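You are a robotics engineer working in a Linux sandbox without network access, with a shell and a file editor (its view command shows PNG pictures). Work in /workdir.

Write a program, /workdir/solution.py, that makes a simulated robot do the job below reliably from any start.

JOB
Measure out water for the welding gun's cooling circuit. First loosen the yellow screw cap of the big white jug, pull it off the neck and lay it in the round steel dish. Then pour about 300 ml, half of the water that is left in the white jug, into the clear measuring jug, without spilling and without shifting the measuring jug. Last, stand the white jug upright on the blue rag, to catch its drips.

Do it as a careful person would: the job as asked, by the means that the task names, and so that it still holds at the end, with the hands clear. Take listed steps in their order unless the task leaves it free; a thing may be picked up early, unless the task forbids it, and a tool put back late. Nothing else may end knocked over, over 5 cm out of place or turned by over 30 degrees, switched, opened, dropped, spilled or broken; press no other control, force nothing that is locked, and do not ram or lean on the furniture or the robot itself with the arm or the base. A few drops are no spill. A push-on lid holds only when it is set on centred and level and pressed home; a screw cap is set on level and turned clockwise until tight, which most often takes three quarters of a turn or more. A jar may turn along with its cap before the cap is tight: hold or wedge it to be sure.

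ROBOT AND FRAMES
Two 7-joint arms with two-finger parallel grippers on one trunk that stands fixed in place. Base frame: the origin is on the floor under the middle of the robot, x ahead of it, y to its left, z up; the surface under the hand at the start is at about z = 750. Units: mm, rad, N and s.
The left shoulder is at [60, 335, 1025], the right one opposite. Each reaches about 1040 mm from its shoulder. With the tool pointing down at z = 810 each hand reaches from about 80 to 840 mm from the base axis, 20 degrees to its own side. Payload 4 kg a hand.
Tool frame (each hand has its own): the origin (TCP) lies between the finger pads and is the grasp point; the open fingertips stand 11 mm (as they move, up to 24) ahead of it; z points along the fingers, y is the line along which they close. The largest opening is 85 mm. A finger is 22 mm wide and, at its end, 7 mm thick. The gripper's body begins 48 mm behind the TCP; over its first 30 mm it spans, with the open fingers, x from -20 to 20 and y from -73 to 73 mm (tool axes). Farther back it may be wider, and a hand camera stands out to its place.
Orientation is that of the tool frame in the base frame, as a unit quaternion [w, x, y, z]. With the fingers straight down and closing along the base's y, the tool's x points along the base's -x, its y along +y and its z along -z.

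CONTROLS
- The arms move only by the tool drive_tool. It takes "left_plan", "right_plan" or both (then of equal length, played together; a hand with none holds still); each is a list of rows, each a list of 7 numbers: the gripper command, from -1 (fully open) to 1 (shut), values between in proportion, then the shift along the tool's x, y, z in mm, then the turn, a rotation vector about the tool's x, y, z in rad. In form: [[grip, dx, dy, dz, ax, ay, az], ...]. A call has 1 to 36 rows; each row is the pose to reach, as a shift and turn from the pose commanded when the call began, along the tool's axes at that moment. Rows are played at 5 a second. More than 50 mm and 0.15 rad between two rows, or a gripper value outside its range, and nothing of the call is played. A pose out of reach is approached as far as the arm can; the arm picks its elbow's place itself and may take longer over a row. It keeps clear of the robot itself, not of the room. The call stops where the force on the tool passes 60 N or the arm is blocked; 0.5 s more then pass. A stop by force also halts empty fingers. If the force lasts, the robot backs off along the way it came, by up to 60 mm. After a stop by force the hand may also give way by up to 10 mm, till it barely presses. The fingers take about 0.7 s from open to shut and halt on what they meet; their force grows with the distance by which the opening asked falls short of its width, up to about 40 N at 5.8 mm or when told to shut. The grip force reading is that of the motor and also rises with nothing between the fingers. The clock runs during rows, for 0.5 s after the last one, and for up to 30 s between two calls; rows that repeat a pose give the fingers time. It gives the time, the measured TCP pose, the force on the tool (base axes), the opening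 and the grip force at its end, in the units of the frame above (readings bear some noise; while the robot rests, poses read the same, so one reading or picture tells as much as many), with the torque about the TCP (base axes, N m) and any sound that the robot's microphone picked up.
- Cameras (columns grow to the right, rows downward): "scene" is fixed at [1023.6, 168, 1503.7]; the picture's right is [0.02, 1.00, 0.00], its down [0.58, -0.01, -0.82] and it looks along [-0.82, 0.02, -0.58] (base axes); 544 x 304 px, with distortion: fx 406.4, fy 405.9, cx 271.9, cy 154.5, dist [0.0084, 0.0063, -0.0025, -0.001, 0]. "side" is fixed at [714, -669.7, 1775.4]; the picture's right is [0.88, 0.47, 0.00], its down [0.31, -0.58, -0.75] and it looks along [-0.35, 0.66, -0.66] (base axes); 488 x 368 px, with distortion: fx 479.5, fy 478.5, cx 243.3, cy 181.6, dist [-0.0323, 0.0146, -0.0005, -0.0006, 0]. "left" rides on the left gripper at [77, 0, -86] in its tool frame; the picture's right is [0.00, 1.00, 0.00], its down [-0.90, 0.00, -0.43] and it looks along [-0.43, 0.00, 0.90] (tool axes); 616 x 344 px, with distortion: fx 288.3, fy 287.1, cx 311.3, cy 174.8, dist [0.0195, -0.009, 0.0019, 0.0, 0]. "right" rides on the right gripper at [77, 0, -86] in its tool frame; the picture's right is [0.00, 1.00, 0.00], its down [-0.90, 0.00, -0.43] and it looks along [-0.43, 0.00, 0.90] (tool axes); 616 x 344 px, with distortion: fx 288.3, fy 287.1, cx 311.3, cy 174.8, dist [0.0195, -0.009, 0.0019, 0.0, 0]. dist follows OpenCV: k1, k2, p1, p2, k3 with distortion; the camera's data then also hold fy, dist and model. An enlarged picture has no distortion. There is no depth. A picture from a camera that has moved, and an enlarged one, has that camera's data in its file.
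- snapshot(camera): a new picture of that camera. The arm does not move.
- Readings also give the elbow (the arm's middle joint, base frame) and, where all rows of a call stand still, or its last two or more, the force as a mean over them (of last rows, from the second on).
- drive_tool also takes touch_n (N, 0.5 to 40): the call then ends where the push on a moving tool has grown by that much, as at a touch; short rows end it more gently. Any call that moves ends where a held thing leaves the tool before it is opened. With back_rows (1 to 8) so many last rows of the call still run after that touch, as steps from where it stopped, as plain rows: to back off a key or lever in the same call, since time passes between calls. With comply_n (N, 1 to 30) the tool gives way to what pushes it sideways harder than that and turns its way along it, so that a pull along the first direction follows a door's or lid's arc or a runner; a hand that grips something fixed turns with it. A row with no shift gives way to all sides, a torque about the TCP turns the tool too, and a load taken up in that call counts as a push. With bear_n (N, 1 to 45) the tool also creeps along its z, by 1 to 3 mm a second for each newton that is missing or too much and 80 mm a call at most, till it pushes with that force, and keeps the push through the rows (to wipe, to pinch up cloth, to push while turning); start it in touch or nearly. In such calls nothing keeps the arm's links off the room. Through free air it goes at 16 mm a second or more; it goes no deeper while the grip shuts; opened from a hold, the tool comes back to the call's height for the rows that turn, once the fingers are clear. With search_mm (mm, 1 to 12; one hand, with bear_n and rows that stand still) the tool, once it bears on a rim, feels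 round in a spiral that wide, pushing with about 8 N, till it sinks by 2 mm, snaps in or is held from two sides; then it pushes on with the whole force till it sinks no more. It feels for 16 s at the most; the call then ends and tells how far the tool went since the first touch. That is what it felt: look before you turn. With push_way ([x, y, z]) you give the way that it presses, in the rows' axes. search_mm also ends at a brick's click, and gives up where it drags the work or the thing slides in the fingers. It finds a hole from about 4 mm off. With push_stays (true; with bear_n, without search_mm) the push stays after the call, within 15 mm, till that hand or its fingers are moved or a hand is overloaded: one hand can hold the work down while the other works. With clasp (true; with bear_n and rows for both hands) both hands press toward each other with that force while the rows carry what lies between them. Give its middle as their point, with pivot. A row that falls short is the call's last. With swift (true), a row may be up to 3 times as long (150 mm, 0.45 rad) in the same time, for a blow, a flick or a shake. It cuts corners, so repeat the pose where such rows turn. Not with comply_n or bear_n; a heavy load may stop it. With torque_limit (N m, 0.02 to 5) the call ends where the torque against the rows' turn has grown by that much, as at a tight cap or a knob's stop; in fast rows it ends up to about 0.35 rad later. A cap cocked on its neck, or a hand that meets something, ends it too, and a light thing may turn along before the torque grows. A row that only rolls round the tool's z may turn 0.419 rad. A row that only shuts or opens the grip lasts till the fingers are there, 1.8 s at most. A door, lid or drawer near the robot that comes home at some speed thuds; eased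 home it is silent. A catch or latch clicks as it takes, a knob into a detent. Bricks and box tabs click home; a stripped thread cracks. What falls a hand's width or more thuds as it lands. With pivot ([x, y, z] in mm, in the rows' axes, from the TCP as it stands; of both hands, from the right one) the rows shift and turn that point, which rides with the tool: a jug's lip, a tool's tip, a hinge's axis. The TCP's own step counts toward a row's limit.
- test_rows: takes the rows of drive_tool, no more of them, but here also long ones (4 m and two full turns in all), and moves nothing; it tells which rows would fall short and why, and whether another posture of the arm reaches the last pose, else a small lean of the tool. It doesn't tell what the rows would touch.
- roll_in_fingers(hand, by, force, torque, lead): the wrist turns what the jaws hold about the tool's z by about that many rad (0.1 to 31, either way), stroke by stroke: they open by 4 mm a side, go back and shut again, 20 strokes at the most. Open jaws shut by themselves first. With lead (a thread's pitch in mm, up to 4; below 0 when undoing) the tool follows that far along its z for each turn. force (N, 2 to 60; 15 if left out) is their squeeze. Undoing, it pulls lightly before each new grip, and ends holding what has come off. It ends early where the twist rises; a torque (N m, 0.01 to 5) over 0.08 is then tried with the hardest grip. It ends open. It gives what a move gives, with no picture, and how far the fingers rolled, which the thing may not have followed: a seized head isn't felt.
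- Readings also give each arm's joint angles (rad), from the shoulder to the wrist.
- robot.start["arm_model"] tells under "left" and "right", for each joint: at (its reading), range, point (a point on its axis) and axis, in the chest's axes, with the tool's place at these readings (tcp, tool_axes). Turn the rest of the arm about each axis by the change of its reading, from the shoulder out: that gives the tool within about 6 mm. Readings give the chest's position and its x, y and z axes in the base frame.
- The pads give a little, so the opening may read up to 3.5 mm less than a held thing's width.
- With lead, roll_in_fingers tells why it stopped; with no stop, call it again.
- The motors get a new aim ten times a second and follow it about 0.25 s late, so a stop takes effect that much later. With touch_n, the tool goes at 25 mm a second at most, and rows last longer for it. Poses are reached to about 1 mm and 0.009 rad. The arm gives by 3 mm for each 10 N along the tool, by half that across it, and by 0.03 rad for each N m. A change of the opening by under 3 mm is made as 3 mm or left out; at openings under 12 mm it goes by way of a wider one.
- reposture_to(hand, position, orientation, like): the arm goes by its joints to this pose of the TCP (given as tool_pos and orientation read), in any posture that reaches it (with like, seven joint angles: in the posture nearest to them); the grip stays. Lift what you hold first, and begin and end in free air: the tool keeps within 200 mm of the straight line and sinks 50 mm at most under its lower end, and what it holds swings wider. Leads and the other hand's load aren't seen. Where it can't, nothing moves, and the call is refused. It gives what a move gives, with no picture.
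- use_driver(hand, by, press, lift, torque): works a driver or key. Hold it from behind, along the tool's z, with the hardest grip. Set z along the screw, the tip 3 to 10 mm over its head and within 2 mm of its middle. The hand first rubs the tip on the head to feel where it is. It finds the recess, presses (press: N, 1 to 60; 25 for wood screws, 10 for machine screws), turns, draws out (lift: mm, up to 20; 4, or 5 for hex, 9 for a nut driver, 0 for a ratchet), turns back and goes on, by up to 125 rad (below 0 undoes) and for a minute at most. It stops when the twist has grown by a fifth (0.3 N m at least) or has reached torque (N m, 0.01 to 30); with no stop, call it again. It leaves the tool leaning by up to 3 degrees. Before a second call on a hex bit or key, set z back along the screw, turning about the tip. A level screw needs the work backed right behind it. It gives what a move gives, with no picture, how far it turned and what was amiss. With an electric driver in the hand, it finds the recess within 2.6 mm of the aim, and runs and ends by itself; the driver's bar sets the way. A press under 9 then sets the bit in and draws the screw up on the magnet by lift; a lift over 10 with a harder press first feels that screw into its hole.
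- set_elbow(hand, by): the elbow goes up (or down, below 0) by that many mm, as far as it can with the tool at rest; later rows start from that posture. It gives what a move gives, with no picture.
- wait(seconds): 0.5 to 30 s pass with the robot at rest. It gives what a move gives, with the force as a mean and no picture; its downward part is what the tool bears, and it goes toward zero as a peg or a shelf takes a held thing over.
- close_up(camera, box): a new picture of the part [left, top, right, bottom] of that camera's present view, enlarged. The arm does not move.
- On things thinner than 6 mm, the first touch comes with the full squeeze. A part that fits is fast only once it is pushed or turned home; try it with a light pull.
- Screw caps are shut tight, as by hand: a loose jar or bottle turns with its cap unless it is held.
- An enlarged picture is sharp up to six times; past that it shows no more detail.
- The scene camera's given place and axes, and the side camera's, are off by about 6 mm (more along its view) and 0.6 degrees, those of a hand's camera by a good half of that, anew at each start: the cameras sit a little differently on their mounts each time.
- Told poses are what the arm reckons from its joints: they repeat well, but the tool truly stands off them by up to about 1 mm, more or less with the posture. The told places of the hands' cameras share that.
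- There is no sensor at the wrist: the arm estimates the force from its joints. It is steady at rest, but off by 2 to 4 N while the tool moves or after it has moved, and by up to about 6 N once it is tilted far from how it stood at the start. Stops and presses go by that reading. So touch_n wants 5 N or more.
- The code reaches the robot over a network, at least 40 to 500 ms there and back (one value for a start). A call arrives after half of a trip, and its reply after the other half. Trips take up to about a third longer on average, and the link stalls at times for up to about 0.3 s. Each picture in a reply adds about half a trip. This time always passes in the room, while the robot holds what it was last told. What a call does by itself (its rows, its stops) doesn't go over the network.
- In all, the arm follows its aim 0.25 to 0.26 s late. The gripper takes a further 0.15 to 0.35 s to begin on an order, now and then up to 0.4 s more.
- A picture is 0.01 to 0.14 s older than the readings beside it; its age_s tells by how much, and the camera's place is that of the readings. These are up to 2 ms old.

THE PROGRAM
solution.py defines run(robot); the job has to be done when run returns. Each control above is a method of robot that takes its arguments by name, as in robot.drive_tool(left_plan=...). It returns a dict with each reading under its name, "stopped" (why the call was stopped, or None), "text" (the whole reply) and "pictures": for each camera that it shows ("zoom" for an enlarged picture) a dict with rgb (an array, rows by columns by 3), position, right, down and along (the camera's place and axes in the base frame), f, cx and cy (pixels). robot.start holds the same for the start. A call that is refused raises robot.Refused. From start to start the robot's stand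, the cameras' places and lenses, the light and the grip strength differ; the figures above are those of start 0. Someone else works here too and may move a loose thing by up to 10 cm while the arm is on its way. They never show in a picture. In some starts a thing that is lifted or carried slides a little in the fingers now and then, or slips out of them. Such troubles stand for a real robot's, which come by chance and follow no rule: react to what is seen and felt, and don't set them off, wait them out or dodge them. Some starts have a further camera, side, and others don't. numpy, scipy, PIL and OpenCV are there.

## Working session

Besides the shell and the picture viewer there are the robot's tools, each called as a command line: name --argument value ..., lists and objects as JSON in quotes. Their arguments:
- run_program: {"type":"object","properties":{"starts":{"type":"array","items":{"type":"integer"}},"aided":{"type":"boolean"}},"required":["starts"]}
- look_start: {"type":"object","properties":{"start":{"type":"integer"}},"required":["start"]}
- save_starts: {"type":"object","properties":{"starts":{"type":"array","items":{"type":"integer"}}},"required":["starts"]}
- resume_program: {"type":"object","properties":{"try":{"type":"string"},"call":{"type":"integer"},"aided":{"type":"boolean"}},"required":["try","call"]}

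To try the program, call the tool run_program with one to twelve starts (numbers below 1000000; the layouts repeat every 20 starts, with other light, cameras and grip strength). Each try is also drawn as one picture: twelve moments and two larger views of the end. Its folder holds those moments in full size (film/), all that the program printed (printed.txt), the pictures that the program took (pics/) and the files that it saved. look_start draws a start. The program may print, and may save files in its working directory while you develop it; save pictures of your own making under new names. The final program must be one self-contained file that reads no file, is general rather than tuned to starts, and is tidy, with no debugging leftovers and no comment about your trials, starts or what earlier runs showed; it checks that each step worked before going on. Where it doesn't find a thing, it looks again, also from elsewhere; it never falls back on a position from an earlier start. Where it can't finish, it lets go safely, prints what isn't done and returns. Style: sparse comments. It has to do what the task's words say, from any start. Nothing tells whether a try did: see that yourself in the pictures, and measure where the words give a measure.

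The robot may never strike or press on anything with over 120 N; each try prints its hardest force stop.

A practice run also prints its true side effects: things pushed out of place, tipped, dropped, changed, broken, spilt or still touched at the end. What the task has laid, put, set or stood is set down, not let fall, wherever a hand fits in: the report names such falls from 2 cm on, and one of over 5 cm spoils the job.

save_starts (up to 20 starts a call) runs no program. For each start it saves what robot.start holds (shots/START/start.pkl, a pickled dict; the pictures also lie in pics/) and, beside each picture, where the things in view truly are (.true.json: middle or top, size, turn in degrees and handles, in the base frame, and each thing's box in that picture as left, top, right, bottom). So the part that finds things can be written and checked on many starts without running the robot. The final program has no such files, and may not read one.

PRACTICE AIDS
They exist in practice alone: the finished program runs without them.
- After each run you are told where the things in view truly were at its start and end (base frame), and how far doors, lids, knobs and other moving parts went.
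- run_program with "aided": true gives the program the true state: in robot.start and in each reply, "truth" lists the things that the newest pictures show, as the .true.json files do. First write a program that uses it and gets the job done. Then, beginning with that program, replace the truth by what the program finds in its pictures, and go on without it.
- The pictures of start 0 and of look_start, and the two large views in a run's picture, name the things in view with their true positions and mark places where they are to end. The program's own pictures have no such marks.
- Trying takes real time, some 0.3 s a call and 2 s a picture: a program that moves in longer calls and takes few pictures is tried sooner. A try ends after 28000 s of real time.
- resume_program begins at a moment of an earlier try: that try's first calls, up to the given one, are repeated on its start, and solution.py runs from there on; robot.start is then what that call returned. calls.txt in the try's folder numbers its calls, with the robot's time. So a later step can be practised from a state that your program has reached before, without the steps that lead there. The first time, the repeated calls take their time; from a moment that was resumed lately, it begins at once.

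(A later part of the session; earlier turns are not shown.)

```bash
cd /workdir && ls && cat src/d_job.py
```

```text
base.py
build.sh
camcorr1.npy
chk.py
e1.py
e2.py
e3.py
e4.py
e5.py
e6.py
final.sh
final_v1.py
k10.py
k11.py
k12.py
k13.py
k14.py
k15.py
k16.py
k17.py
k18.py
k19.py
k2.py
k20.py
k3.py
k4.py
k5.py
k6.py
k7.py
k8.py
k9.py
kin.py
lib0.py
mont.py
mt.py
ortho.py
ov.py
ov2.py
pics
pr.py
runs
shots
solution.py
src
src_v1
src_v2
src_v3
src_v4
start0
summ.py
t1.py
t10.py
t11.py
t12.py
t13.py
t14.py
t15.py
t16.py
t17.py
t2.py
t3.py
t4.py
t5.py
t6.py
t7.py
t8.py
t9.py
tp.py
tri.py
v
x1.py


LOOKOUTS = [overlook(np.array([x, y, 0.0]), height) for x, y, height in
            ((480, 200, 450), (460, 380, 450), (470, 40, 420), (640, 250, 420), (380, 200, 450))]
WORK_AREA, NEARBY = (np.array([450.0, 250.0]), (240, 550)), (130, 130)
FINDERS = {"capped jug": (find_capped_jug, 0.6), "open jug": (find_open_jug, 0.6), "cap": (find_loose_cap, 0.5),
           "dish": (find_dish, 0.6), "measuring jug": (find_cup, 0.5), "rag": (find_rag, 0.6)}
GRASP_HEADING, CAP_GRIP, CARRY, SAFE_TILT = 150.0, CAP_MIDDLE + 7, 385.0, 80.0
# Right hand poses with their joint angles. For pouring the wrist bends the other way, to keep the elbow off the trunk.
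RESTING = at_height([470, -240], 380), jug_axes(GRASP_HEADING) @ BAR_GRASP, [-0.5, 0.5, 0, 1.8, -1.1, 1.6, -0.8]
CARRYING = at_height([510, 120], CARRY), jug_axes(155, 55) @ LOADED_GRASP, [0.25, 0.32, -0.35, 1.8, -1.5, 0.5, -0.3]
POURING = at_height([510, 270], CARRY), jug_axes(150, 80) @ LOADED_GRASP, [0.3, 0.72, -1.1, 1.55, -1.25, -0.6, 0]
ASKED, FLOW, HELD_BACK = 300.0, 26.0, 50.0


class Job:
    def __init__(self, robot):
        self.rig = Rig(robot)
        self.seen = {}
        self.bar, self.grasp = BAR, BAR_GRASP
        self.heading = GRASP_HEADING
        self.uncapped = self.at_bar = self.aloft = False
        self.empty, self.level, self.fillings, self.target, self.brink = None, 0.0, [], ASKED, 97.0

    def place(self, name):
        return self.seen[name].place

    def spot(self, name, view, anywhere=False, least=None):
        """Notes where this picture shows the thing; false if it does not."""
        finder, sure = FINDERS[name]
        found = finder(view, *(WORK_AREA if anywhere else (self.place(name), NEARBY)))
        LOG('spot', name, found)
        if found.quality < (least or sure):
            return False
        self.seen[name] = found
        return True

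    def survey(self, *names):
        """Looks over the bench from one place after another until all these things are found."""
        self.rig.rise("left", 330)
        for lookout in LOOKOUTS:
            self.rig.move("left", *lookout)
            view = self.rig.look()
            names = [name for name in names if not self.spot(name, view, anywhere=True)]
            if not names:
                return
        raise Setback("not to be seen: " + ", ".join(names))

    def look_down_on(self, name, height):
        """Brings the left hand right over a thing and returns its picture from there."""
        for _ in range(3):
            expected = self.place(name)
            self.rig.rise("left", height)
            self.rig.move("left", *overlook(expected, height))
            view = self.rig.look()
            if not self.spot(name, view):
                self.survey(name)
            elif apart(self.place(name), expected) < 40:
                return view
        raise Setback(f"the {name} is not where it was seen")

    def make_ready(self):
        rig = self.rig
        rig.move("right", np.array([420.0, -220.0, 1190.0]))
        if not (rig.reposture("right", *RESTING)
                and rig.reposture("left", *LOOKOUTS[0], [0.3, 0.4, 0, 0.9, 0, 1.9, -0.3])):
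            raise Setback("the arms could not take their postures")

    def cap_below(self, place, height, yaw):
        self.rig.move("left", at_height(place, height), downward(yaw), swing=8)
        view = self.rig.look()
        caps = within(find_caps(view, CAP_MIDDLE), place, 25)
        if not caps:
            raise Setback("the white jug is not where it was seen")
        return caps[0], view

    def take_cap(self):
        """Grips the cap and turns the jug by it, till the handle faces the right hand."""
        rig = self.rig
        self.survey("capped jug", "dish", "measuring jug", "rag")
        jug, _, heading = self.seen["capped jug"]
        swing = wrap(GRASP_HEADING - heading)
        yaw = wrap(heading - 60 + swing / 2, 180) - 30 - swing / 2
        other = yaw + (90 if yaw < -30 else -90)
        rig.move("left", at_height(jug, 380), downward(yaw))

        # Seen from two sides, the cap shows how the camera sits on its mount.
        (first, _), (second, across), (third, view) = (
            self.cap_below(jug, CAP_MIDDLE + 56, angle) for angle in (yaw, other, yaw))
        error = np.linalg.solve((downward(other) - downward(yaw))[:2, :2], (third - second)[:2])
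        error = downward(yaw)[:, :2] @ error
        if apart(first, third) > 3 or np.linalg.norm(error) > 25:
            raise Setback("the white jug has moved")
        shift = view.axes @ error
        rig.camera_shift = rig.camera_shift + shift
        for picture in (across, view):
            picture.place += shift @ picture.axes
        jug = at_height(third + error, 0)
        heading = find_heading([across, view], jug)[0]
        LOG('calibrated', error, 'jug', jug, 'heading', heading)

        rig.move("left", at_height(jug, CAP_MIDDLE + 50), downward(yaw))
        touched = rig.feel("left", at_height(jug, CAP_GRIP), downward(yaw))
        LOG('at cap', touched)
        if touched or not within(find_caps(rig.look(), CAP_MIDDLE), jug, 8):
            raise Setback("the white jug has moved")
        rig.grip("left", 0)
        if not rig.holds("left", CAP_WIDTH):
            raise Setback("the cap is not in the hand")
        rig.move("left", at_height(jug, CAP_GRIP), downward(yaw + wrap(GRASP_HEADING - heading)), swing=4)
        heading = find_heading([rig.look()], jug)[0]
        LOG('heading after turn', heading)
        if abs(wrap(heading - GRASP_HEADING)) > 10:
            raise Setback("the white jug did not turn along")
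        return jug

    def take_bar(self, jug, heading):
        rig = self.rig
        if abs(wrap(heading - GRASP_HEADING - 10)) > 50:
            raise Setback("the handle is turned out of reach")
        self.bar, self.grasp = BAR, BAR_GRASP
        bar, axes = self.holding(jug, jug_axes(heading))
        way = unit(axes[:, 2] * [1, 1, 0])
        rig.grips["right"] = 0.05
        rig.move("right", bar - 130 * way, axes)
        rig.move("right", bar - 65 * way, axes, step=15)
        self.at_bar = True
        if rig.feel("right", bar + 2 * way, axes, force=8):
            raise Setback("the fingers met the jug before its handle")
        rig.grip("right", 0)
        LOG('bar')
        if not rig.holds("right", BAR_WIDTH):
            raise Setback("the handle is not in the hand")
        self.seen["open jug"] = Sighting(jug, 1.0, heading)

    def leave_bar(self):
        rig = self.rig
        rig.grip("right", 42)
        place, axes = rig.pose("right")
        way = unit(axes[:, 2] * [1, 1, 0])
        # A jug that has slid in the fingers still hangs on them by the top of its handle.
        if place[2] > BENCH + BAR[2] + 12:
            rig.feel("right", at_height(place, BAR[2] + 3))
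            place = rig.pose("right")[0]
        if rig.feel("right", place - 50 * way):
            raise Setback("the fingers are caught in the handle")
        self.at_bar = False
        rig.move("right", place - 130 * way + 30 * Z)

    def undo_cap(self):
        rig = self.rig
        self.take_bar(self.take_cap(), GRASP_HEADING)
        for _ in range(3):
            stop = rig.call("roll_in_fingers", hand="left", by=-12, force=30, torque=2.0, lead=-3)
            LOG('roll', stop)
            if stop and "come off" in stop:
                self.uncapped = True
                rig.grip("left", 0)
                return
        raise Setback("the cap does not come off")

    def cap_in_dish(self):
        view = self.look_down_on("dish", 250)
        return bool(within(find_caps(view, DISH_FLOOR + CAP_HEIGHT / 2), self.place("dish"), 45))

    def fetch_cap(self):
        """Picks the cap up again, from the neck or from the bench."""
        rig, jug = self.rig, self.place("open jug")
        rig.rise("left", 340)
        rig.move("left", at_height(jug, 340), downward(0))
        on_neck = within(find_caps(rig.look(), CAP_MIDDLE), jug, 25)
        if on_neck:
            cap, grip, yaw = on_neck[0], CAP_GRIP, 0
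        else:
            self.survey("cap")
            self.look_down_on("cap", 300)
            cap, grip = self.place("cap"), CAP_HEIGHT / 2 + 7
            tall = min(jug, self.place("measuring jug"), key=lambda place: apart(place, cap))
            yaw = np.clip(wrap(bearing(cap - tall)), -120, 120)
            rig.move("left", at_height(cap, 300), downward(yaw))
            rig.feel("left", at_height(cap, 70), downward(yaw))
            if not self.spot("cap", rig.look()) or apart(self.place("cap"), cap) > 20:
                raise Setback("the cap has moved")
            cap = self.place("cap")
        rig.move("left", at_height(cap, grip + 50), downward(yaw), step=10)
        rig.feel("left", at_height(cap, grip), downward(yaw))
        rig.grip("left", 0)
        if not rig.holds("left", CAP_WIDTH, CAP_HEIGHT):
            raise Setback("the cap is not in the hand")

    def lower_cap(self, place):
        rig = self.rig
        rig.feel("left", at_height(place, 12), force=6)
        LOG('cap down', rig.pose("left")[0])
        rig.grip("left", 70)
        rig.rise("left", 150)
        rig.grips["left"] = -1.0

    def lay_cap(self):
        rig = self.rig
        if not rig.holds("left", CAP_WIDTH, CAP_HEIGHT):
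            if self.cap_in_dish():
                return
            self.fetch_cap()
        rig.move("left", at_height(rig.pose("left")[0], 330), step=12)
        LOG('cap off')
        rig.roll("left", -0.5)
        # The way to the dish leads round the measuring jug, not over it.
        cup = self.place("measuring jug")
        if rig.pose("left")[0][1] < cup[1]:
            rig.move("left", at_height(cup + [130, -100, 0], 300), downward(0))
            rig.move("left", at_height(cup + [130, 100, 0], 270), downward(0))
        self.look_down_on("dish", 250)
        dish = self.place("dish")
        rig.move("left", at_height(dish, 85), downward(0), step=25)
        if not self.spot("dish", rig.look(), least=0.3) or apart(self.place("dish"), dish) > 20:
            raise Setback("the dish has moved")
        self.lower_cap(dish)
        if not self.cap_in_dish():
            raise Setback("the cap is not in the dish")

    def holding(self, origin, axes):
        """The right hand's pose when the jug has this one."""
        return origin + axes @ self.bar, axes @ self.grasp

    def jug_pose(self):
        place, axes = self.rig.pose("right")
        axes = axes @ self.grasp.T
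        return place - axes @ self.bar, axes

    def tilt(self):
        return np.degrees(np.arccos(np.clip(self.jug_pose()[1][2, 2], -1, 1)))

    def pouring(self, tilt, margin=0.0):
        """The right hand's pose with the lip over the measuring jug, short of its middle by the stream's throw."""
        axes = jug_axes(self.heading, tilt)
        height = CUP_RIM + margin + np.interp(tilt, [70, 80, 90, 100, 115, 130], [110, 102, 90, 72, 54, 46])
        lip = at_height(self.place("measuring jug") - 30 * toward(self.heading), height)
        return self.holding(lip - axes @ LIP, axes)

    def bear(self, poses):
        rig = self.rig
        stop = rig.follow("right", poses)
        if stop or not rig.holds("right", BAR_WIDTH) or np.linalg.norm(rig.pose("right")[0] - poses[-1][0]) > 20:
            raise Setback(f"the white jug could not be carried: {stop}")

    def carry(self, place, axes=None, step=22.0, swing=4.0):
        self.bear(self.rig.line("right", place, axes, step, swing, eased=True))

    def bend_wrist(self, before, after):
        self.carry(*before[:2], step=25)
        LOG('before', self.rig.state['right_joint angles'])
        if not self.rig.reposture("right", *after):
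            self.carry(*after[:2])
            self.rig.reposture("right", *after)
        LOG('after', self.rig.state['right_joint angles'])

    def tip(self, tilt, margin=0.0, swing=1.5, eased=True):
        """Tilts the jug about its lip."""
        start = self.tilt()
        self.bear([self.pouring(start + k * (tilt - start), margin) for k in shares(abs(tilt - start) / swing, eased)])

    def watch(self, high=False):
        """Brings the left camera to where it sees the measuring jug, and the mouth over it."""
        cup = self.place("measuring jug")
        # The farther the measuring jug stands, the more the white jug points away, to spare the shoulder.
        self.heading = np.clip(160 - 0.26 * (apart(cup, RIGHT_SHOULDER) - 785), 135, 165)
        distance, aside, height, target = (200, 18, 430, 200) if high else (320, 38, 250, 150)
        camera = cup + distance * toward(self.heading - aside) + height * Z
        self.rig.move("left", *camera_pose(camera, cup + target * Z))

    def cup_stayed(self, view):
        cup = self.place("measuring jug")
        if not self.spot("measuring jug", view, least=0.3):
            raise Setback("the measuring jug is not to be seen")
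        return apart(self.place("measuring jug"), cup) < 15

    def find_mouth(self, views, reach, arc=175):
        """The mouth's place in the frame that the held jug is believed to have."""
        origin, axes = self.jug_pose()
        return Sighting(*search(
            lambda places: np.mean([mouth_score(view, origin + places @ axes.T, axes, arc) for view in views], axis=0),
            JUG_TOP * Z, reach, 3.0))

    def gauge(self, views, reach):
        """Learns from the mouth's place how the jug has slid and turned in the fingers."""
        before = self.bar, self.grasp
        for _ in range(2):
            mouth, quality, _ = self.find_mouth(views, reach)
            hinges = np.array([self.grasp[:, 1], Z])
            levers = np.cross(hinges, JUG_TOP * Z - self.bar)[:, 1]
            twist = Rotation.from_rotvec(mouth[1] / (levers @ levers) * levers @ hinges).as_matrix()
            self.bar, self.grasp = JUG_TOP * Z + twist.T @ (self.bar - mouth), twist.T @ self.grasp
            LOG('gauge', mouth - JUG_TOP * Z, quality, 'bar', self.bar)
            reach = np.minimum(reach, 9)
        if quality < 0.5:
            self.bar, self.grasp = before
        return quality >= 0.5

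    def hold_stayed(self, view, leeway):
        """False if the mouth fits plainly better beyond this sideways leeway than in its place."""
        near, far = (self.find_mouth([view], reach, arc=90) for reach in ((6, 3, 0), (15, 42, 0)))
        LOG('mouth', near.place - JUG_TOP * Z, near.quality, far.place - JUG_TOP * Z, far.quality)
        return abs(far.place[1]) < leeway or far.quality < max(0.5, near.quality + 0.2)

    def hold_true(self):
        """Whether the jug has turned so little in the fingers that its tilt tells what it holds."""
        return Rotation.from_matrix(self.grasp @ LOADED_GRASP.T).magnitude() < np.radians(5)

    def hold_jug(self):
        if not self.at_bar:
            self.look_down_on("open jug", 420)
            jug, _, heading = self.seen["open jug"]
            self.take_bar(jug, heading)

    def lift_jug(self):
        rig = self.rig
        self.watch()
        start, squeeze, width = rig.pose("right")[0], rig.state["right_grip_force"], rig.state["right_grip_width"]
        self.bar, self.grasp, self.aloft = LOADED_BAR, LOADED_GRASP, True
        for place, step in ((start + 25 * Z, 9), (at_height(start, CARRY), 22)):
            self.carry(place, step=step)
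            LOG('lifted')
            if rig.state["right_grip_force"] < 0.85 * squeeze or abs(rig.state["right_grip_width"] - width) > 1.3:
                raise Setback("the white jug has slipped in the fingers")

    def aim(self):
        """Brings the mouth over the measuring jug, and checks that both are in their places."""
        rig = self.rig
        for _ in range(5):
            if np.linalg.norm(self.pouring(self.tilt())[0] - rig.pose("right")[0]) > 40:
                if self.tilt() > SAFE_TILT + 5:
                    self.carry(rig.pose("right")[0] + 20 * Z, jug_axes(self.heading, SAFE_TILT) @ self.grasp)
                self.watch()
                self.carry(*self.pouring(SAFE_TILT, 20), step=18)
                LOG('over cup', rig.state['right_joint angles'])
                self.tip(86, 20)
            self.watch(high=True)
            views = [rig.look()]
            if not self.cup_stayed(views[0]):
                continue
            self.watch()
            views.append(rig.look())
            if not self.gauge(views, (27, 45, 39)):
                raise Setback("the white jug's mouth is not to be seen")
            if (abs(self.bar - LOADED_BAR) > 15).any():
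                raise Setback("the white jug has slid too far in the fingers")
            self.carry(*self.pouring(90), step=8, swing=1.5)
            view = rig.look()
            cup, quality, _ = find_cup(view, self.place("measuring jug"), (15, 15))
            LOG('cup from the side', cup, quality)
            if quality > 0.3 and self.hold_stayed(view, 10):
                scale = Scale(view, cup)
                if self.empty is None:
                    self.empty = scale.wall(view)
                return scale
        raise Setback("the mouth could not be brought over the measuring jug")

    def read(self, view, scale):
        level = read_level(scale.wall(view), self.empty)
        if level is not None and level > self.level - 40:
            self.level = level

    def run_water(self, scale):
        """Tilts on, step by step, while watching the level, and tilts back in time; false if something moved."""
        rig = self.rig
        self.tip(self.brink, swing=2.5)
        kept, readings, before = np.interp(self.brink, TILTS, KEPT), [], self.level
        try:
            while kept > (KEPT[-1] if self.level else 250):
                view = rig.look()
                if not (scale.in_place(view) and self.hold_stayed(view, 17)):
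                    return False
                self.read(view, scale)
                readings.append((rig.state["clock"], self.level))
                times, levels = np.transpose(readings[-4:])
                cycle = np.ptp(times) / (len(times) - 1) if len(times) > 1 else 1.0
                rate = np.clip(np.polyfit(times, levels, 1)[0] if len(times) > 2 else 0, 0, 1.5 * FLOW)
                poured = self.level + rate * (0.45 + 0.6 * cycle)
                # The aim lies midway between the amount asked for and half of what the tilt shows there was.
                if self.level > before + 100 and self.hold_true():
                    self.fillings.append(poured + np.interp(self.tilt(), TILTS, KEPT) + HELD_BACK)
                    self.target = ASKED + np.clip((np.median(self.fillings) / 2 - ASKED) / 2, -45, 45)
                missing = self.target - poured
                LOG('tilt %.1f kept %.0f level %.0f rate %.1f target %.0f missing %.0f rim %.2f' % (self.tilt(), kept, self.level, rate, self.target, missing, view.ring(scale.rim, CUP_RADIUS)[0]), np.round(self.fillings[-1:]))
                if missing < 8:
                    break
                kept -= 70 if kept > 850 else min(FLOW * cycle, 40, max(0.5 * missing, 14))
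                self.tip(np.interp(-kept, -KEPT, TILTS), swing=3, eased=False)
        finally:
            self.brink = max(self.tilt() - 3, 97)
            self.tip(92, swing=5, eased=False)
        self.read(rig.look(), scale)
        LOG('poured', self.level, 'of', self.target)
        return True

    def pour(self):
        rig, aimed = self.rig, False
        self.hold_jug()
        self.look_down_on("measuring jug", 330)
        self.lift_jug()
        self.bend_wrist(CARRYING, POURING)
        self.cup_stayed(rig.look())
        for _ in range(5):
            if not aimed:
                scale = self.aim()
                self.brink = max(np.interp(self.level - 1000, -KEPT, TILTS), 97)
            aimed = self.run_water(scale)
            if self.level > self.target - 25:
                return
            if aimed and not self.level:
                raise Setback("no water is to be seen in the measuring jug")
        raise Setback("too little water is in the measuring jug")

    def bring_over(self, base, heading):
        """Carries the jug clear of the measuring jug and, upright, to high over this place."""
        if self.tilt() > SAFE_TILT - 13:
            self.bend_wrist(POURING, CARRYING)
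        self.carry(*self.holding(at_height(base, CARRY - BAR[2]), jug_axes(heading)), step=35, swing=6.5)
        LOG('upright')

    def set_down(self, base, heading):
        if not self.rig.feel("right", *self.holding(base - 40 * Z, jug_axes(heading)), force=8):
            raise Setback("the white jug found nothing to stand on")
        self.seen["open jug"], self.aloft = Sighting(at_height(self.jug_pose()[0], 0), 1.0, heading), False
        LOG('down', self.jug_pose()[0])

    def rag_seen(self, least):
        """Finds the rag from the side; returns a heading that squares the jug with it."""
        rag = self.place("rag")
        self.rig.rise("left", 300)
        self.rig.move("left", *camera_pose(rag + [0, 350, 320], rag + 40 * Z))
        if not self.spot("rag", self.rig.look(), least=least):
            raise Setback("the rag is not to be seen")
        return np.clip(170 + wrap(self.seen["rag"].heading - 170, 90), 150, 180)

    def jug_on_rag(self):
        self.look_down_on("open jug", 420)
        return apart(self.place("open jug"), self.place("rag")) < 30

    def stand_jug(self):
        rig = self.rig
        if not self.aloft:
            if self.jug_on_rag():
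                return
            self.hold_jug()
            self.lift_jug()
        self.bring_over(self.place("rag"), 170)
        heading = self.rag_seen(0.6)
        self.carry(*self.holding(self.place("rag") + 165 * Z, jug_axes(heading)), step=30)
        self.carry(*self.holding(self.place("rag") + 70 * Z, jug_axes(heading)), step=25)
        heading = self.rag_seen(0.25)
        rig.rise("left", 460)
        rig.move("left", *overlook(self.place("rag") + [-40, 20, 0], 460))
        self.gauge([rig.look()], (27, 45, 0))
        self.carry(*self.holding(self.place("rag") + 60 * Z, jug_axes(heading)), step=12, swing=3)
        self.set_down(self.place("rag"), heading)
        self.leave_bar()
        if not self.jug_on_rag():
            raise Setback("the white jug is not in the middle of the rag")

    def regroup(self):
        """Puts the jug back if it is in the air, and frees the hands of all but a loose cap."""
        rig = self.rig
        if self.aloft and rig.holds("right", BAR_WIDTH):
            jug, _, heading = self.seen["open jug"]
            self.watch()
            if self.tilt() > 20 or apart(self.jug_pose()[0], jug) > 30:
                self.bring_over(jug, heading)
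            if self.jug_pose()[0][2] > BENCH + 70:
                self.carry(*self.holding(jug + 70 * Z, jug_axes(heading)))
            self.set_down(jug, heading)
        self.aloft = False
        if not (self.uncapped and rig.holds("left", CAP_WIDTH, CAP_HEIGHT)):
            rig.grip("left", 85)
        rig.rise("left", 340)
        if self.at_bar:
            self.leave_bar()
        rig.rise("right", 380)
        if not rig.reposture("right", *RESTING):
            rig.move("right", *RESTING[:2])

    def put_cap_away(self):
        if self.rig.holds("left", CAP_WIDTH, CAP_HEIGHT):
            self.rig.move("left", at_height(self.place("dish"), 330), downward(0))
            self.lower_cap(self.place("dish"))


def attempt(step, times=1):
    for _ in range(times):
        try:
            step()
            return True
        except Setback as setback:
            print("Setback:", setback)
            LOG('SETBACK', step.__name__)
    return False


def persist(job, step):
    """Tries a step, regrouping after each setback; false if it cannot be done."""
    for _ in range(5):
        if attempt(step):
            return True
        if not attempt(job.regroup, times=3):
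            break
    attempt(job.put_cap_away)
    return False


def run(robot):
    job = Job(robot)
    steps = [(job.undo_cap, "undoing the cap"), (job.lay_cap, "laying the cap in the dish"),
             (job.pour, "pouring the water"), (job.stand_jug, "standing the white jug on the rag")]
    if attempt(job.make_ready, times=3):
        while steps and persist(job, steps[0][0]):
            steps.pop(0)
    if steps:
        print("Not done:", ", ".join(text for _, text in steps))
    else:
        print(f"Done, with about {job.level:.0f} ml in the measuring jug.")
```

```bash
cd /workdir && cat src/c_rig.py && cat build.sh final.sh src/x4.py src/dry.py && cat k18.py k20.py k9.py kin.py
```

```text
def shares(length, eased):
    """Shares of a way that is so many rows long at top speed."""
    k = np.linspace(0, 1, int(length * (np.pi / 2 if eased else 1)) + 2)[1:]
    return (1 - np.cos(np.pi * k)) / 2 if eased else k


class Rig:
    """The robot, driven by poses in the base frame."""

    def __init__(self, robot):
        self.robot, self.state = robot, robot.start
        self.grips = {"left": -1.0, "right": -1.0}
        self.camera_shift = np.zeros(3)

    def call(self, control, **arguments):
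        """Runs a control and returns why it stopped, if it did."""
        try:
            self.state = getattr(self.robot, control)(**arguments)
            return self.state["stopped"]
        except self.robot.Refused as refusal:
            self.state = self.robot.wait(seconds=0.5)
            return f"refused: {refusal}"

    def pose(self, hand):
        w, x, y, z = self.state[hand + "_orientation"]
        return np.array(self.state[hand + "_tool_pos"], float), Rotation.from_quat([x, y, z, w]).as_matrix()

    def holds(self, hand, *widths):
        return self.grips[hand] == 1 and any(abs(self.state[hand + "_grip_width"] - w + 1) < 5 for w in widths)

    def rows(self, hand, poses):
        place, axes = self.pose(hand)
        return [[self.grips[hand], *(axes.T @ (p - place)).tolist(),
                 *Rotation.from_matrix(axes.T @ a).as_rotvec().tolist()] for p, a in poses]

    def follow(self, hand, poses, **options):
        for i in range(0, len(poses), 36):
            stop = self.call("drive_tool", **{hand + "_plan": self.rows(hand, poses[i:i + 36])}, **options)
            if stop:
                return stop

    def line(self, hand, place, axes=None, step=35.0, swing=6.0, eased=False):
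        """Poses from here to there, at most step mm and swing degrees apart."""
        start, start_axes = self.pose(hand)
        change = np.zeros(3) if axes is None else Rotation.from_matrix(axes @ start_axes.T).as_rotvec()
        length = max(np.linalg.norm(place - start) / step, np.degrees(np.linalg.norm(change)) / swing)
        return [(start + k * (place - start), Rotation.from_rotvec(k * change).as_matrix() @ start_axes)
                for k in shares(length, eased)]

    def move(self, hand, place, axes=None, **pace):
        stop = self.follow(hand, self.line(hand, place, axes, **pace))
        if stop or np.linalg.norm(self.pose(hand)[0] - place) > 25:
            raise Setback(f"the {hand} hand fell short: {stop}")

    def rise(self, hand, height):
        place = self.pose(hand)[0]
        if place[2] < BENCH + height - 3:
            self.move(hand, at_height(place, height), step=20)

    def feel(self, hand, place, axes=None, force=7.0):
        """Moves slowly; returns the stop if something is touched on the way."""
        return self.follow(hand, self.line(hand, place, axes, step=4.5), touch_n=force)

    def roll(self, hand, wrist):
        """Rolls the tool about its own axis to this angle of the last joint."""
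        angle = wrist - self.state[hand + "_joint angles"][6]
        steps = np.linspace(0, angle, int(abs(angle) / 0.3) + 2)[1:].tolist()
        self.call("drive_tool", **{hand + "_plan": [[self.grips[hand], 0, 0, 0, 0, 0, a] for a in steps]})

    def grip(self, hand, opening):
        self.grips[hand] = 1 - 2 * opening / 85
        self.call("drive_tool", **{hand + "_plan": [[self.grips[hand], 0, 0, 0, 0, 0, 0]] * 2})

    def reposture(self, hand, place, axes, like):
        """Goes to a pose in the posture nearest to these joint angles; false if that fails."""
        x, y, z, w = Rotation.from_matrix(axes).as_quat().tolist()
        return not self.call("reposture_to", hand=hand, position=place.tolist(), orientation=[w, x, y, z], like=like)

    def look(self):
        return View(self.robot.snapshot(camera="left")["pictures"]["left"], self.camera_shift)
cat src/a_geo.py src/b_see.py src/c_rig.py src/d_job.py src/dev.py "$@" > solution.py
python3 -c "import solution"
(cat src/a_geo.py; printf '\n\n'; cat src/b_see.py src/c_rig.py src/d_job.py) | grep -vE '^\s*LOG\(' > solution.py
python3 -c "import solution"; grep -c LOG solution.py; python3 -m pyflakes solution.py 2>&1 | head; awk 'length>120{print FILENAME": "FNR}' solution.py; wc -l solution.py
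_st = dict(n=0)
_aim = Job.aim
def _a(self):
    r = _aim(self)
    _st['n'] += 1
    if _st['n'] <= 2: raise Setback('test')
    return r
Job.aim = _a
_rp = Rig.reposture
def _r(self, hand, place, axes, like):
    if _st['n'] == 2 and like is CARRYING[2] and 'a' not in _st: _st['a'] = 1; LOG('FAKE REFUSAL'); return False
    if _st['n'] == 2 and like is POURING[2] and 'b' not in _st: _st['b'] = 1; LOG('FAKE REFUSAL'); return False
    return _rp(self, hand, place, axes, like)
Rig.reposture = _r
def _water(self, scale):
    self.tip(97)
    self.hold_stayed(self.rig.look(), 12)
    LOG('dry', self.tilt(), self.rig.state['right_joint angles'])
    self.tip(92, swing=5, eased=False)
    self.level = 300
    return True
Job.run_water = _water
from k9 import *
c=[0.23,0.33,-0.35,1.8,-1.48,0.5,-0.29]
P=dict(A1=([0.38,0.37,-0.37,1.73,-1.64,0.23,0.05],[-0.03,0.56,-1.04,1.71,-1.56,-0.09,0.18]),
A2=([-0.03,0.55,-1.05,1.71,-1.47,-0.10,0.09],[0.39,0.37,-0.35,1.73,-1.63,0.24,0.03]),
A3=([-0.05,0.59,-1.11,1.7,-1.64,-0.16,0.28],[0.58,0.35,-0.11,1.72,-1.56,0.31,-0.09]),
A4=(c,[1.09,0.46,0.23,1.58,-2.33,0.07,0.57]),A5=(c,[0.21,0.39,-0.6,1.75,-1.54,0.2,-0.14]),A6=(c,[0.19,0.47,-0.8,1.7,-1.29,-0.04,-0.28]),
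A7=([1.10,0.45,0.23,1.58,-2.27,0.06,0.51],c),A8=([1.30,0.49,0.55,1.59,-1.87,0.19,0.01],c),
A9=([0.58,0.35,-0.11,1.72,-1.56,0.31,-0.09],[0.21,0.42,-0.64,1.7,-1.21,0.11,-0.32]),
A10=([0.37,0.38,-0.4,1.73,-1.59,0.22,0.0],[0.09,0.47,-0.82,1.71,-0.87,0.03,-0.6]),
A11=([0.09,0.47,-0.82,1.71,-0.87,0.03,-0.6],[-0.05,0.59,-1.11,1.7,-1.64,-0.16,0.28]),
R1=([0.09,0.47,-0.82,1.71,-0.87,0.03,-0.6],[0.58,0.35,-0.1,1.73,-1.65,0.33,0]),
R2a=([0.061,0.487,-0.874,1.721,0.775,-0.009,-2.229],[-0.03,0.56,-1.04,1.71,-1.56,-0.09,0.18]),
R2b=([0.061,0.487,-0.874,1.721,0.775,-0.009,-2.229],[0.39,0.37,-0.35,1.73,-1.63,0.24,0.03]),
R3=(c,[0.21,0.54,-0.91,1.68,-1.25,-0.22,-0.23]),R4=(c,[0.54,0.54,-0.63,1.56,-1.28,-0.31,-0.2]),
R5=([1.15,0.46,0.31,1.59,-2.2,0.1,0.42],[0.34,0.69,-1.05,1.55,-1.26,-0.55,-0.01]),
R6=([1.10,0.45,0.22,1.58,-2.48,0.06,0.72],c),R7=([1.1,0.45,0.22,1.58,-2.33,0.05,0.56],c),R8=([-0.33,0.71,-1.38,1.77,-2.19,-0.17,0.74],c),
r9=([0.58,0.35,-0.11,1.72,-1.56,0.31,-0.09],[0.04,0.5,-0.9,1.72,-1.18,-0.01,-0.26]))
pts=np.vstack(jug_parts())
def meas(a,b):
    a,b=np.array(a),np.array(b); ks=np.linspace(0,1,21); F=[kin.fk('right',a+k*(b-a)) for k in ks]
    w=Rotation.from_matrix(F[-1][1]@F[0][1].T).as_rotvec()
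    S=[Rotation.from_rotvec(k*w).as_matrix()@F[0][1] for k in ks]
    dev=max(np.degrees(Rotation.from_matrix(f[1]@s.T).magnitude()) for f,s in zip(F,S))
    ups=np.array([f[1][2] for f in F]); us=np.array([s[2] for s in S]); ang=lambda u,v: np.degrees(np.arccos(np.clip(u@v.T,-1,1)))
    up=ang(ups,us); 
    z=np.array([f[0][2] for f in F]); A=[f[1]@LOADED_GRASP.T for f in F]
    low=np.array([(f[0]+(pts-LOADED_BAR)@m.T)[:,2].min() for f,m in zip(F,A)]); t=np.degrees(np.arccos([m[2,2] for m in A]))
    return 'dev %.1f updev %.1f upnear %.1f | sink %.0f lowsink %.0f | tilt %.1f %.1f range %.1f..%.1f total %.1f'%(dev,np.diag(up).max(),up.min(1).max(),min(z[0],z[-1])-z.min(),min(low[0],low[-1])-low.min(),t[0],t[-1],t.min(),t.max(),up[0,-1])
if __name__=='__main__':
  for n,(a,b) in P.items(): print(n,meas(a,b))
from k18 import *
def desc(q):
    p,R,P_,ax=kin.fk('right',q); A=R@LOADED_GRASP.T; W=p+(pts-LOADED_BAR)@A.T
    return '%s H %.0f tilt %.0f roll %.0f low %.0f x %.0f..%.0f y %.0f..%.0f'%(p.round(),bearing(A[:,2]),np.degrees(np.arccos(A[2,2])),np.degrees(np.arcsin(A[2,1])),W[:,2].min(),W[:,0].min(),W[:,0].max(),W[:,1].min(),W[:,1].max())
if __name__=='__main__':
  for b in ([0.0,0.56,-1.04,1.72,-1.5,0,0.1],[0.1,0.56,-1.0,1.72,-1.3,0,-0.1],[0.15,0.56,-1.0,1.72,-1.0,0,-0.4],[0.2,0.55,-0.95,1.7,-1.2,0,-0.2]):
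    print(b, kin.fk('right',np.array(b))[3][5], kin.fk('right',np.array(b))[2][3].round())
    for q6 in (0.4,0.2,0,-0.2,-0.4):
        q=np.array(b,float); q[5]=q6; print('  ',q6,desc(q))
from k8 import *
def go(q,a,b,n=14):
    w=Rotation.from_matrix(b[1]@a[1].T).as_rotvec()
    for k in np.linspace(0,1,n+1)[1:]:
        q,e=kin.ik('right',a[0]+k*(b[0]-a[0]),Rotation.from_rotvec(k*w).as_matrix()@a[1],q)
    return q,e
def show(n,q,e=0): print('  ',n,q,round(e,2),kin.fk('right',q)[2][3].round())
def lower(q,pose,by):
    z=kin.fk('right',q)[2][3][2]
    while kin.fk('right',q)[2][3][2]>z-by and q[2]>-2.5: q,_=ik3(*pose,q,q[2]-0.05)
    return q
if __name__=='__main__':
 for jug,cup in (([450,100],[425,384]),([450,150],[425,434]),([400,100],[375,384])):
  for by in (0,60,120):
    j=job(cup); print(jug,cup,round(j.heading),by)
    rest=(RIGHT_REST, jug_axes(150) @ BAR_GRASP)
    q,e=kin.ik('right',*rest,np.array([-0.5, 0.5, 0, 1.8, -1.1, 1.6, -0.8]))
    g=j.holding(at_height(jug,0),jug_axes(150)); q,e=go(q,rest,g); 
    if not by: show('grasp',q,e)
    up=(at_height(g[0],CARRY),g[1]); q,e=go(q,g,up); ti=(up[0],jug_axes(j.heading,70)@j.grasp); q,e=go(q,up,ti); 
    q=lower(q,ti,by); show('tilted',q,e)
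    p=j.pouring(70,20); q,e=go(q,ti,p,25); show('over',q,e)
    for t in (90,110,130):
        p2=j.pouring(t); q,e=go(q,p,p2,10); p=p2; show(t,q,e)
import numpy as np, pickle
from scipy.spatial.transform import Rotation as Rot
from scipy.optimize import least_squares
from lib0 import *
S=pickle.load(open('/workdir/shots/0/start.pkl','rb'))
C=np.array([0,0,1024.8])
def fk(h,q):
    m=S['arm_model'][h]; R=np.eye(3); t=np.zeros(3); pts=[]; ax=[]
    for a,p,w,qi in zip(m['at'],m['point'],m['axis'],q):
        p=np.array(p); w=np.array(w)/np.linalg.norm(w)
        pts.append(R@p+t+C); ax.append(R@w)
        Ri=Rot.from_rotvec(w*(qi-a)).as_matrix()
        t=t+R@(p-Ri@p); R=R@Ri
    return R@np.array(m['tcp'])+t+C, R@np.array(m['tool_axes']).T, np.array(pts), np.array(ax)
def ik(h,p,R,q0,w=0.02):
    rg=np.array(S['arm_model'][h]['range']); q0=np.clip(q0,rg[:,0]+1e-3,rg[:,1]-1e-3)
    def f(q):
        a,B,_,_=fk(h,q)
        return np.r_[(a-p)/100,Rot.from_matrix(B@R.T).as_rotvec()*2,w*(q-q0)]
    s=least_squares(f,q0,bounds=(rg[:,0],rg[:,1]))
    return s.x,np.linalg.norm(s.fun[:6])
if __name__=='__main__':
    np.set_printoptions(precision=2,suppress=True,linewidth=150)
    for h in('left','right'):
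        p,R,pts,ax=fk(h,np.zeros(7)); print(h,p,R,pts,ax,sep='\n')
    for pitch in (0,20,35):
      for sg in (1,-1):
       for pd in (1,-1):
        print('pitch',pitch,'camera','up' if sg>0 else 'down','pour toward x',pd)
        a=np.radians(pitch); R0=axes([0,np.cos(a),-np.sin(a)],[sg,0,0])
        best=None
        for q7 in(-2,0,2):
            q,e=ik('right',np.array([450,30,921]),R0,np.array([0,0.6,0,1.9,1.2,1.4,q7]))
            if best is None or e<best[1]-1e-3: best=(q,e)
        q,e=best; print('  grasp',q,round(e,3),fk('right',q)[2][3])
        for th in (0,30,60,90,115):
            T=Rot.from_rotvec([0,pd*np.radians(th),0]).as_matrix()
            lip=np.array([445,400,1100-th*1.3]); p=lip+T@np.array([-pd*19,-70,-97])
            q,e=ik('right',p,T@R0,q); print('  ',th,q,round(e,3),fk('right',q)[2][[3,5]].ravel())
```

```bash
cd /workdir && sh final.sh; diff final_v1.py solution.py; cp final_v1.py solution.py; cat src/dev.py; cat k8.py | head -30; ls runs | tail -30
```

```text
0
python3.13: No module named pyflakes
908 solution.py
415,420c415,419
< GRASP_HEADING, CAP_GRIP, CARRY, SAFE_TILT = 150.0, CAP_MIDDLE + 7, 385.0, 70.0
< RIGHT_REST = at_height([470, -240], 380), jug_axes(GRASP_HEADING) @ BAR_GRASP
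< # Here the right wrist is straight enough to bend over the other way, which keeps the elbow off the trunk.
< HALFWAY = at_height([525, 170], CARRY), jug_axes(155, SAFE_TILT) @ LOADED_GRASP
< POURING_POSTURE = [0.0, 0.58, -1.1, 1.72, -1.5, -0.15, 0.15]
< CARRYING_POSTURE = [0.4, 0.37, -0.35, 1.73, -1.63, 0.24, 0.05]
---
> GRASP_HEADING, CAP_GRIP, CARRY, SAFE_TILT = 150.0, CAP_MIDDLE + 7, 385.0, 80.0
> # Right hand poses with their joint angles. For pouring the wrist bends the other way, to keep the elbow off the trunk.
> RESTING = at_height([470, -240], 380), jug_axes(GRASP_HEADING) @ BAR_GRASP, [-0.5, 0.5, 0, 1.8, -1.1, 1.6, -0.8]
> CARRYING = at_height([510, 120], CARRY), jug_axes(155, 55) @ LOADED_GRASP, [0.25, 0.32, -0.35, 1.8, -1.5, 0.5, -0.3]
> POURING = at_height([510, 270], CARRY), jug_axes(150, 80) @ LOADED_GRASP, [0.3, 0.72, -1.1, 1.55, -1.25, -0.6, 0]
472c471
<         if not (rig.reposture("right", *RIGHT_REST, [-0.5, 0.5, 0, 1.8, -1.1, 1.6, -0.8])
---
>         if not (rig.reposture("right", *RESTING)
650,656c649,653
<     def pass_halfway(self, before, after):
<         self.carry(*HALFWAY, step=25)
<         for _ in range(2):
<             self.rig.reposture("right", *HALFWAY, before)
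<             if self.rig.reposture("right", *HALFWAY, after):
<                 return
<         raise Setback("the right arm could not change its posture")
---
>     def bend_wrist(self, before, after):
>         self.carry(*before[:2], step=25)
>         if not self.rig.reposture("right", *after):
>             self.carry(*after[:2])
>             self.rig.reposture("right", *after)
795c792
<         self.pass_halfway(CARRYING_POSTURE, POURING_POSTURE)
---
>         self.bend_wrist(CARRYING, POURING)
810,811c807,808
<         if self.tilt() > 45:
<             self.pass_halfway(POURING_POSTURE, CARRYING_POSTURE)
---
>         if self.tilt() > SAFE_TILT - 13:
>             self.bend_wrist(POURING, CARRYING)
871c868,869
<         rig.move("right", *RIGHT_REST)
---
>         if not rig.reposture("right", *RESTING):
>             rig.move("right", *RESTING[:2])
879,885c877,895
< def attempt(step):
<     try:
<         step()
<         return True
<     except Setback as setback:
<         print("Setback:", setback)
<         return False
---
> def attempt(step, times=1):
>     for _ in range(times):
>         try:
>             step()
>             return True
>         except Setback as setback:
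>             print("Setback:", setback)
>     return False
> 
> 
> def persist(job, step):
>     """Tries a step, regrouping after each setback; false if it cannot be done."""
>     for _ in range(5):
>         if attempt(step):
>             return True
>         if not attempt(job.regroup, times=3):
>             break
>     attempt(job.put_cap_away)
>     return False
890,903c900,908
<     steps = [(job.make_ready, "bringing the arms into place"), (job.undo_cap, "undoing the cap"),
<              (job.lay_cap, "laying the cap in the dish"), (job.pour, "pouring the water"),
<              (job.stand_jug, "standing the white jug on the rag")]
<     for done, (step, _) in enumerate(steps):
<         for _ in range(5):
<             if attempt(step):
<                 break
<             if done:
<                 attempt(job.regroup)
<         else:
<             attempt(job.put_cap_away)
<             print("Not done:", ", ".join(text for _, text in steps[done:]))
<             return
<     print(f"Done, with about {job.level:.0f} ml in the measuring jug.")
---
>     steps = [(job.undo_cap, "undoing the cap"), (job.lay_cap, "laying the cap in the dish"),
>              (job.pour, "pouring the water"), (job.stand_jug, "standing the white jug on the rag")]
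>     if attempt(job.make_ready, times=3):
>         while steps and persist(job, steps[0][0]):
>             steps.pop(0)
>     if steps:
>         print("Not done:", ", ".join(text for _, text in steps))
>     else:
>         print(f"Done, with about {job.level:.0f} ml in the measuring jug.")


import pickle, builtins
def print(*a):
    with open('log.txt', 'a') as f: builtins.print(*a, file=f)
    if a and str(a[0])[:3] in ('Set', 'Don', 'Not'): builtins.print(*a)
np.set_printoptions(precision=1, suppress=True, linewidth=200)
_rig, _last, _looks, _job = [], {}, [], []
_jinit = Job.__init__
def _j(self, robot):
    _jinit(self, robot); _job.append(self)
Job.__init__ = _j
_init, _look, _call = Rig.__init__, Rig.look, Rig.call
def _jug(t, axes0):
    from scipy.optimize import least_squares
    c, h = np.array(t['centre'], float), np.array(t['handles'][0], float)
    def f(w):
        A = Rotation.from_rotvec(w).as_matrix() @ axes0
        return np.r_[A @ [-70, 0, 37] - (h - c), 1.5 * (np.degrees(np.arccos(np.clip(A[2, 2], -1, 1))) - t['tilt']), 0.4 * (A[:, 0] @ toward(t['yaw'] + 90)) / (0.006 * np.hypot(*A[:2, 0]) + 0.002), 0.5 * w]
    A = Rotation.from_rotvec(least_squares(f, np.ones(3) * 1e-3).x).as_matrix() @ axes0
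    return c + 121 * A[:, 2], A
def SHOW(r):
    out = []
    for t in r.get('truth', []):
        if t['name'][:5] not in ('deion', 'measu', 'shop ', 'lid', 'parts', 'wire '): continue
        v = ([round(c) for c in t['centre']], t.get('yaw'), t.get('tilt'))
        old = _last.get(t['name'])
        if old is None or max(abs(a - b) for a, b in zip(old[0], v[0])) > 2 or (old[2] or 0) != (v[2] or 0):
            _last[t['name']] = v
            s = f"{t['name'][:5]}{v[0]}{v[1]},{v[2]}"
            rig = _rig[0]
            if t['name'].startswith('deio') and rig.grips['right'] == 1:
                p, R = rig.pose('right'); A0 = R @ BAR_GRASP.T
                m, A = _jug(t, A0); jo, jA = _job[0].jug_pose()
                s += f" (mouth {m.round()} in hand {(A0.T @ (m - p) + BAR).round()} err {(jA.T @ (m - jo) - JUG_TOP * Z).round()} {np.degrees(Rotation.from_matrix(jA.T @ A).as_rotvec()).round()} rot {np.degrees(Rotation.from_matrix(A0.T @ A).as_rotvec()).round()})"
            if t['name'] == 'lid' and rig.grips['left'] == 1:
                p, R = rig.pose('left'); s += f" (in hand {(R.T @ (np.array(t['centre']) - p)).round()})"
            out.append(s)
    if out: print('        T', _rig[0].state['clock'], ' '.join(out))
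def _i(self, robot):
    _init(self, robot); _rig.append(self)
def _l(self):
    r = self.robot.snapshot(camera="left")
    SHOW(r)
    _looks.append(dict(clock=self.state['clock'], shift=self.camera_shift, truth=r.get('truth'), right=self.pose('right'), left=self.pose('left'), hold=(_job[0].bar, _job[0].grasp)))
    pickle.dump(_looks, open('looks.pkl', 'wb'))
    return View(r["pictures"]["left"], self.camera_shift)
def _c(self, control, **a):
    s = _call(self, control, **a)
    if s: print('      stop', control, self.state['clock'], s)
    for l in self.state['text'].split('\n'):
        if 'sound' in l.lower() or 'heard' in l.lower(): print('      sound', self.state['clock'], l[:200])
    SHOW(self.state)
    return s
Rig.__init__, Rig.look, Rig.call = _i, _l, _c
def LOG(*a):
    s = _rig[0].state
    print(s['clock'], *a, '| w', s['left_grip_width'], s['right_grip_width'], s['right_grip_force'])
import kin, builtins,sys
from solution import *
from scipy.optimize import least_squares
print=builtins.print
np.set_printoptions(precision=2,suppress=True,linewidth=170)
class J(Job):
    def __init__(s): s.bar,s.grasp=LOADED_BAR,LOADED_GRASP; s.seen={}
def job(c,H=None):
    j=J(); cup=at_height(c,0); j.seen['measuring jug']=Sighting(cup,1); j.heading=H or np.clip(160 - 0.26 * (apart(cup, RIGHT_SHOULDER) - 785), 135, 165); return j
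def ik3(p,A,q0,q3):
    def f(q):
        a,B,_,_=kin.fk('right',q); return np.r_[(a-p)/100,Rotation.from_matrix(B@A.T).as_rotvec()*2,q[2]-q3,0.001*(q-q0)]
    s=least_squares(f,q0); return s.x,np.linalg.norm(s.fun[:6])
if __name__=='__main__':
  j=job([425,384])
  for t in (70,90,110,130):
    p,A=j.pouring(t); q=np.array([1.246, 0.703, 0.482, 1.457, -2.435, 0.22, 0.691]); print('tilt',t)
    for q3 in (1,0.5,0.25,0,-0.25,-0.5,-0.75,-1,-1.3):
        q,e=ik3(p,A,q,q3); print('  ',q,round(e,2),kin.fk('right',q)[2][3].round())
025_start7
026_start12
026_start17
026_start9
027_start0
027_start1
027_start2
028_start1
029_start20
029_start21
029_start22
030_start123
030_start244
030_start365
030_start486
031_start1007
031_start2028
031_start3049
031_start4070
031_start5091
031_start6112
031_start7133
031_start8154
032_start2028
033_start2028
034_start20
034_start2028
034_start21
035_start2028
036_start2028
```

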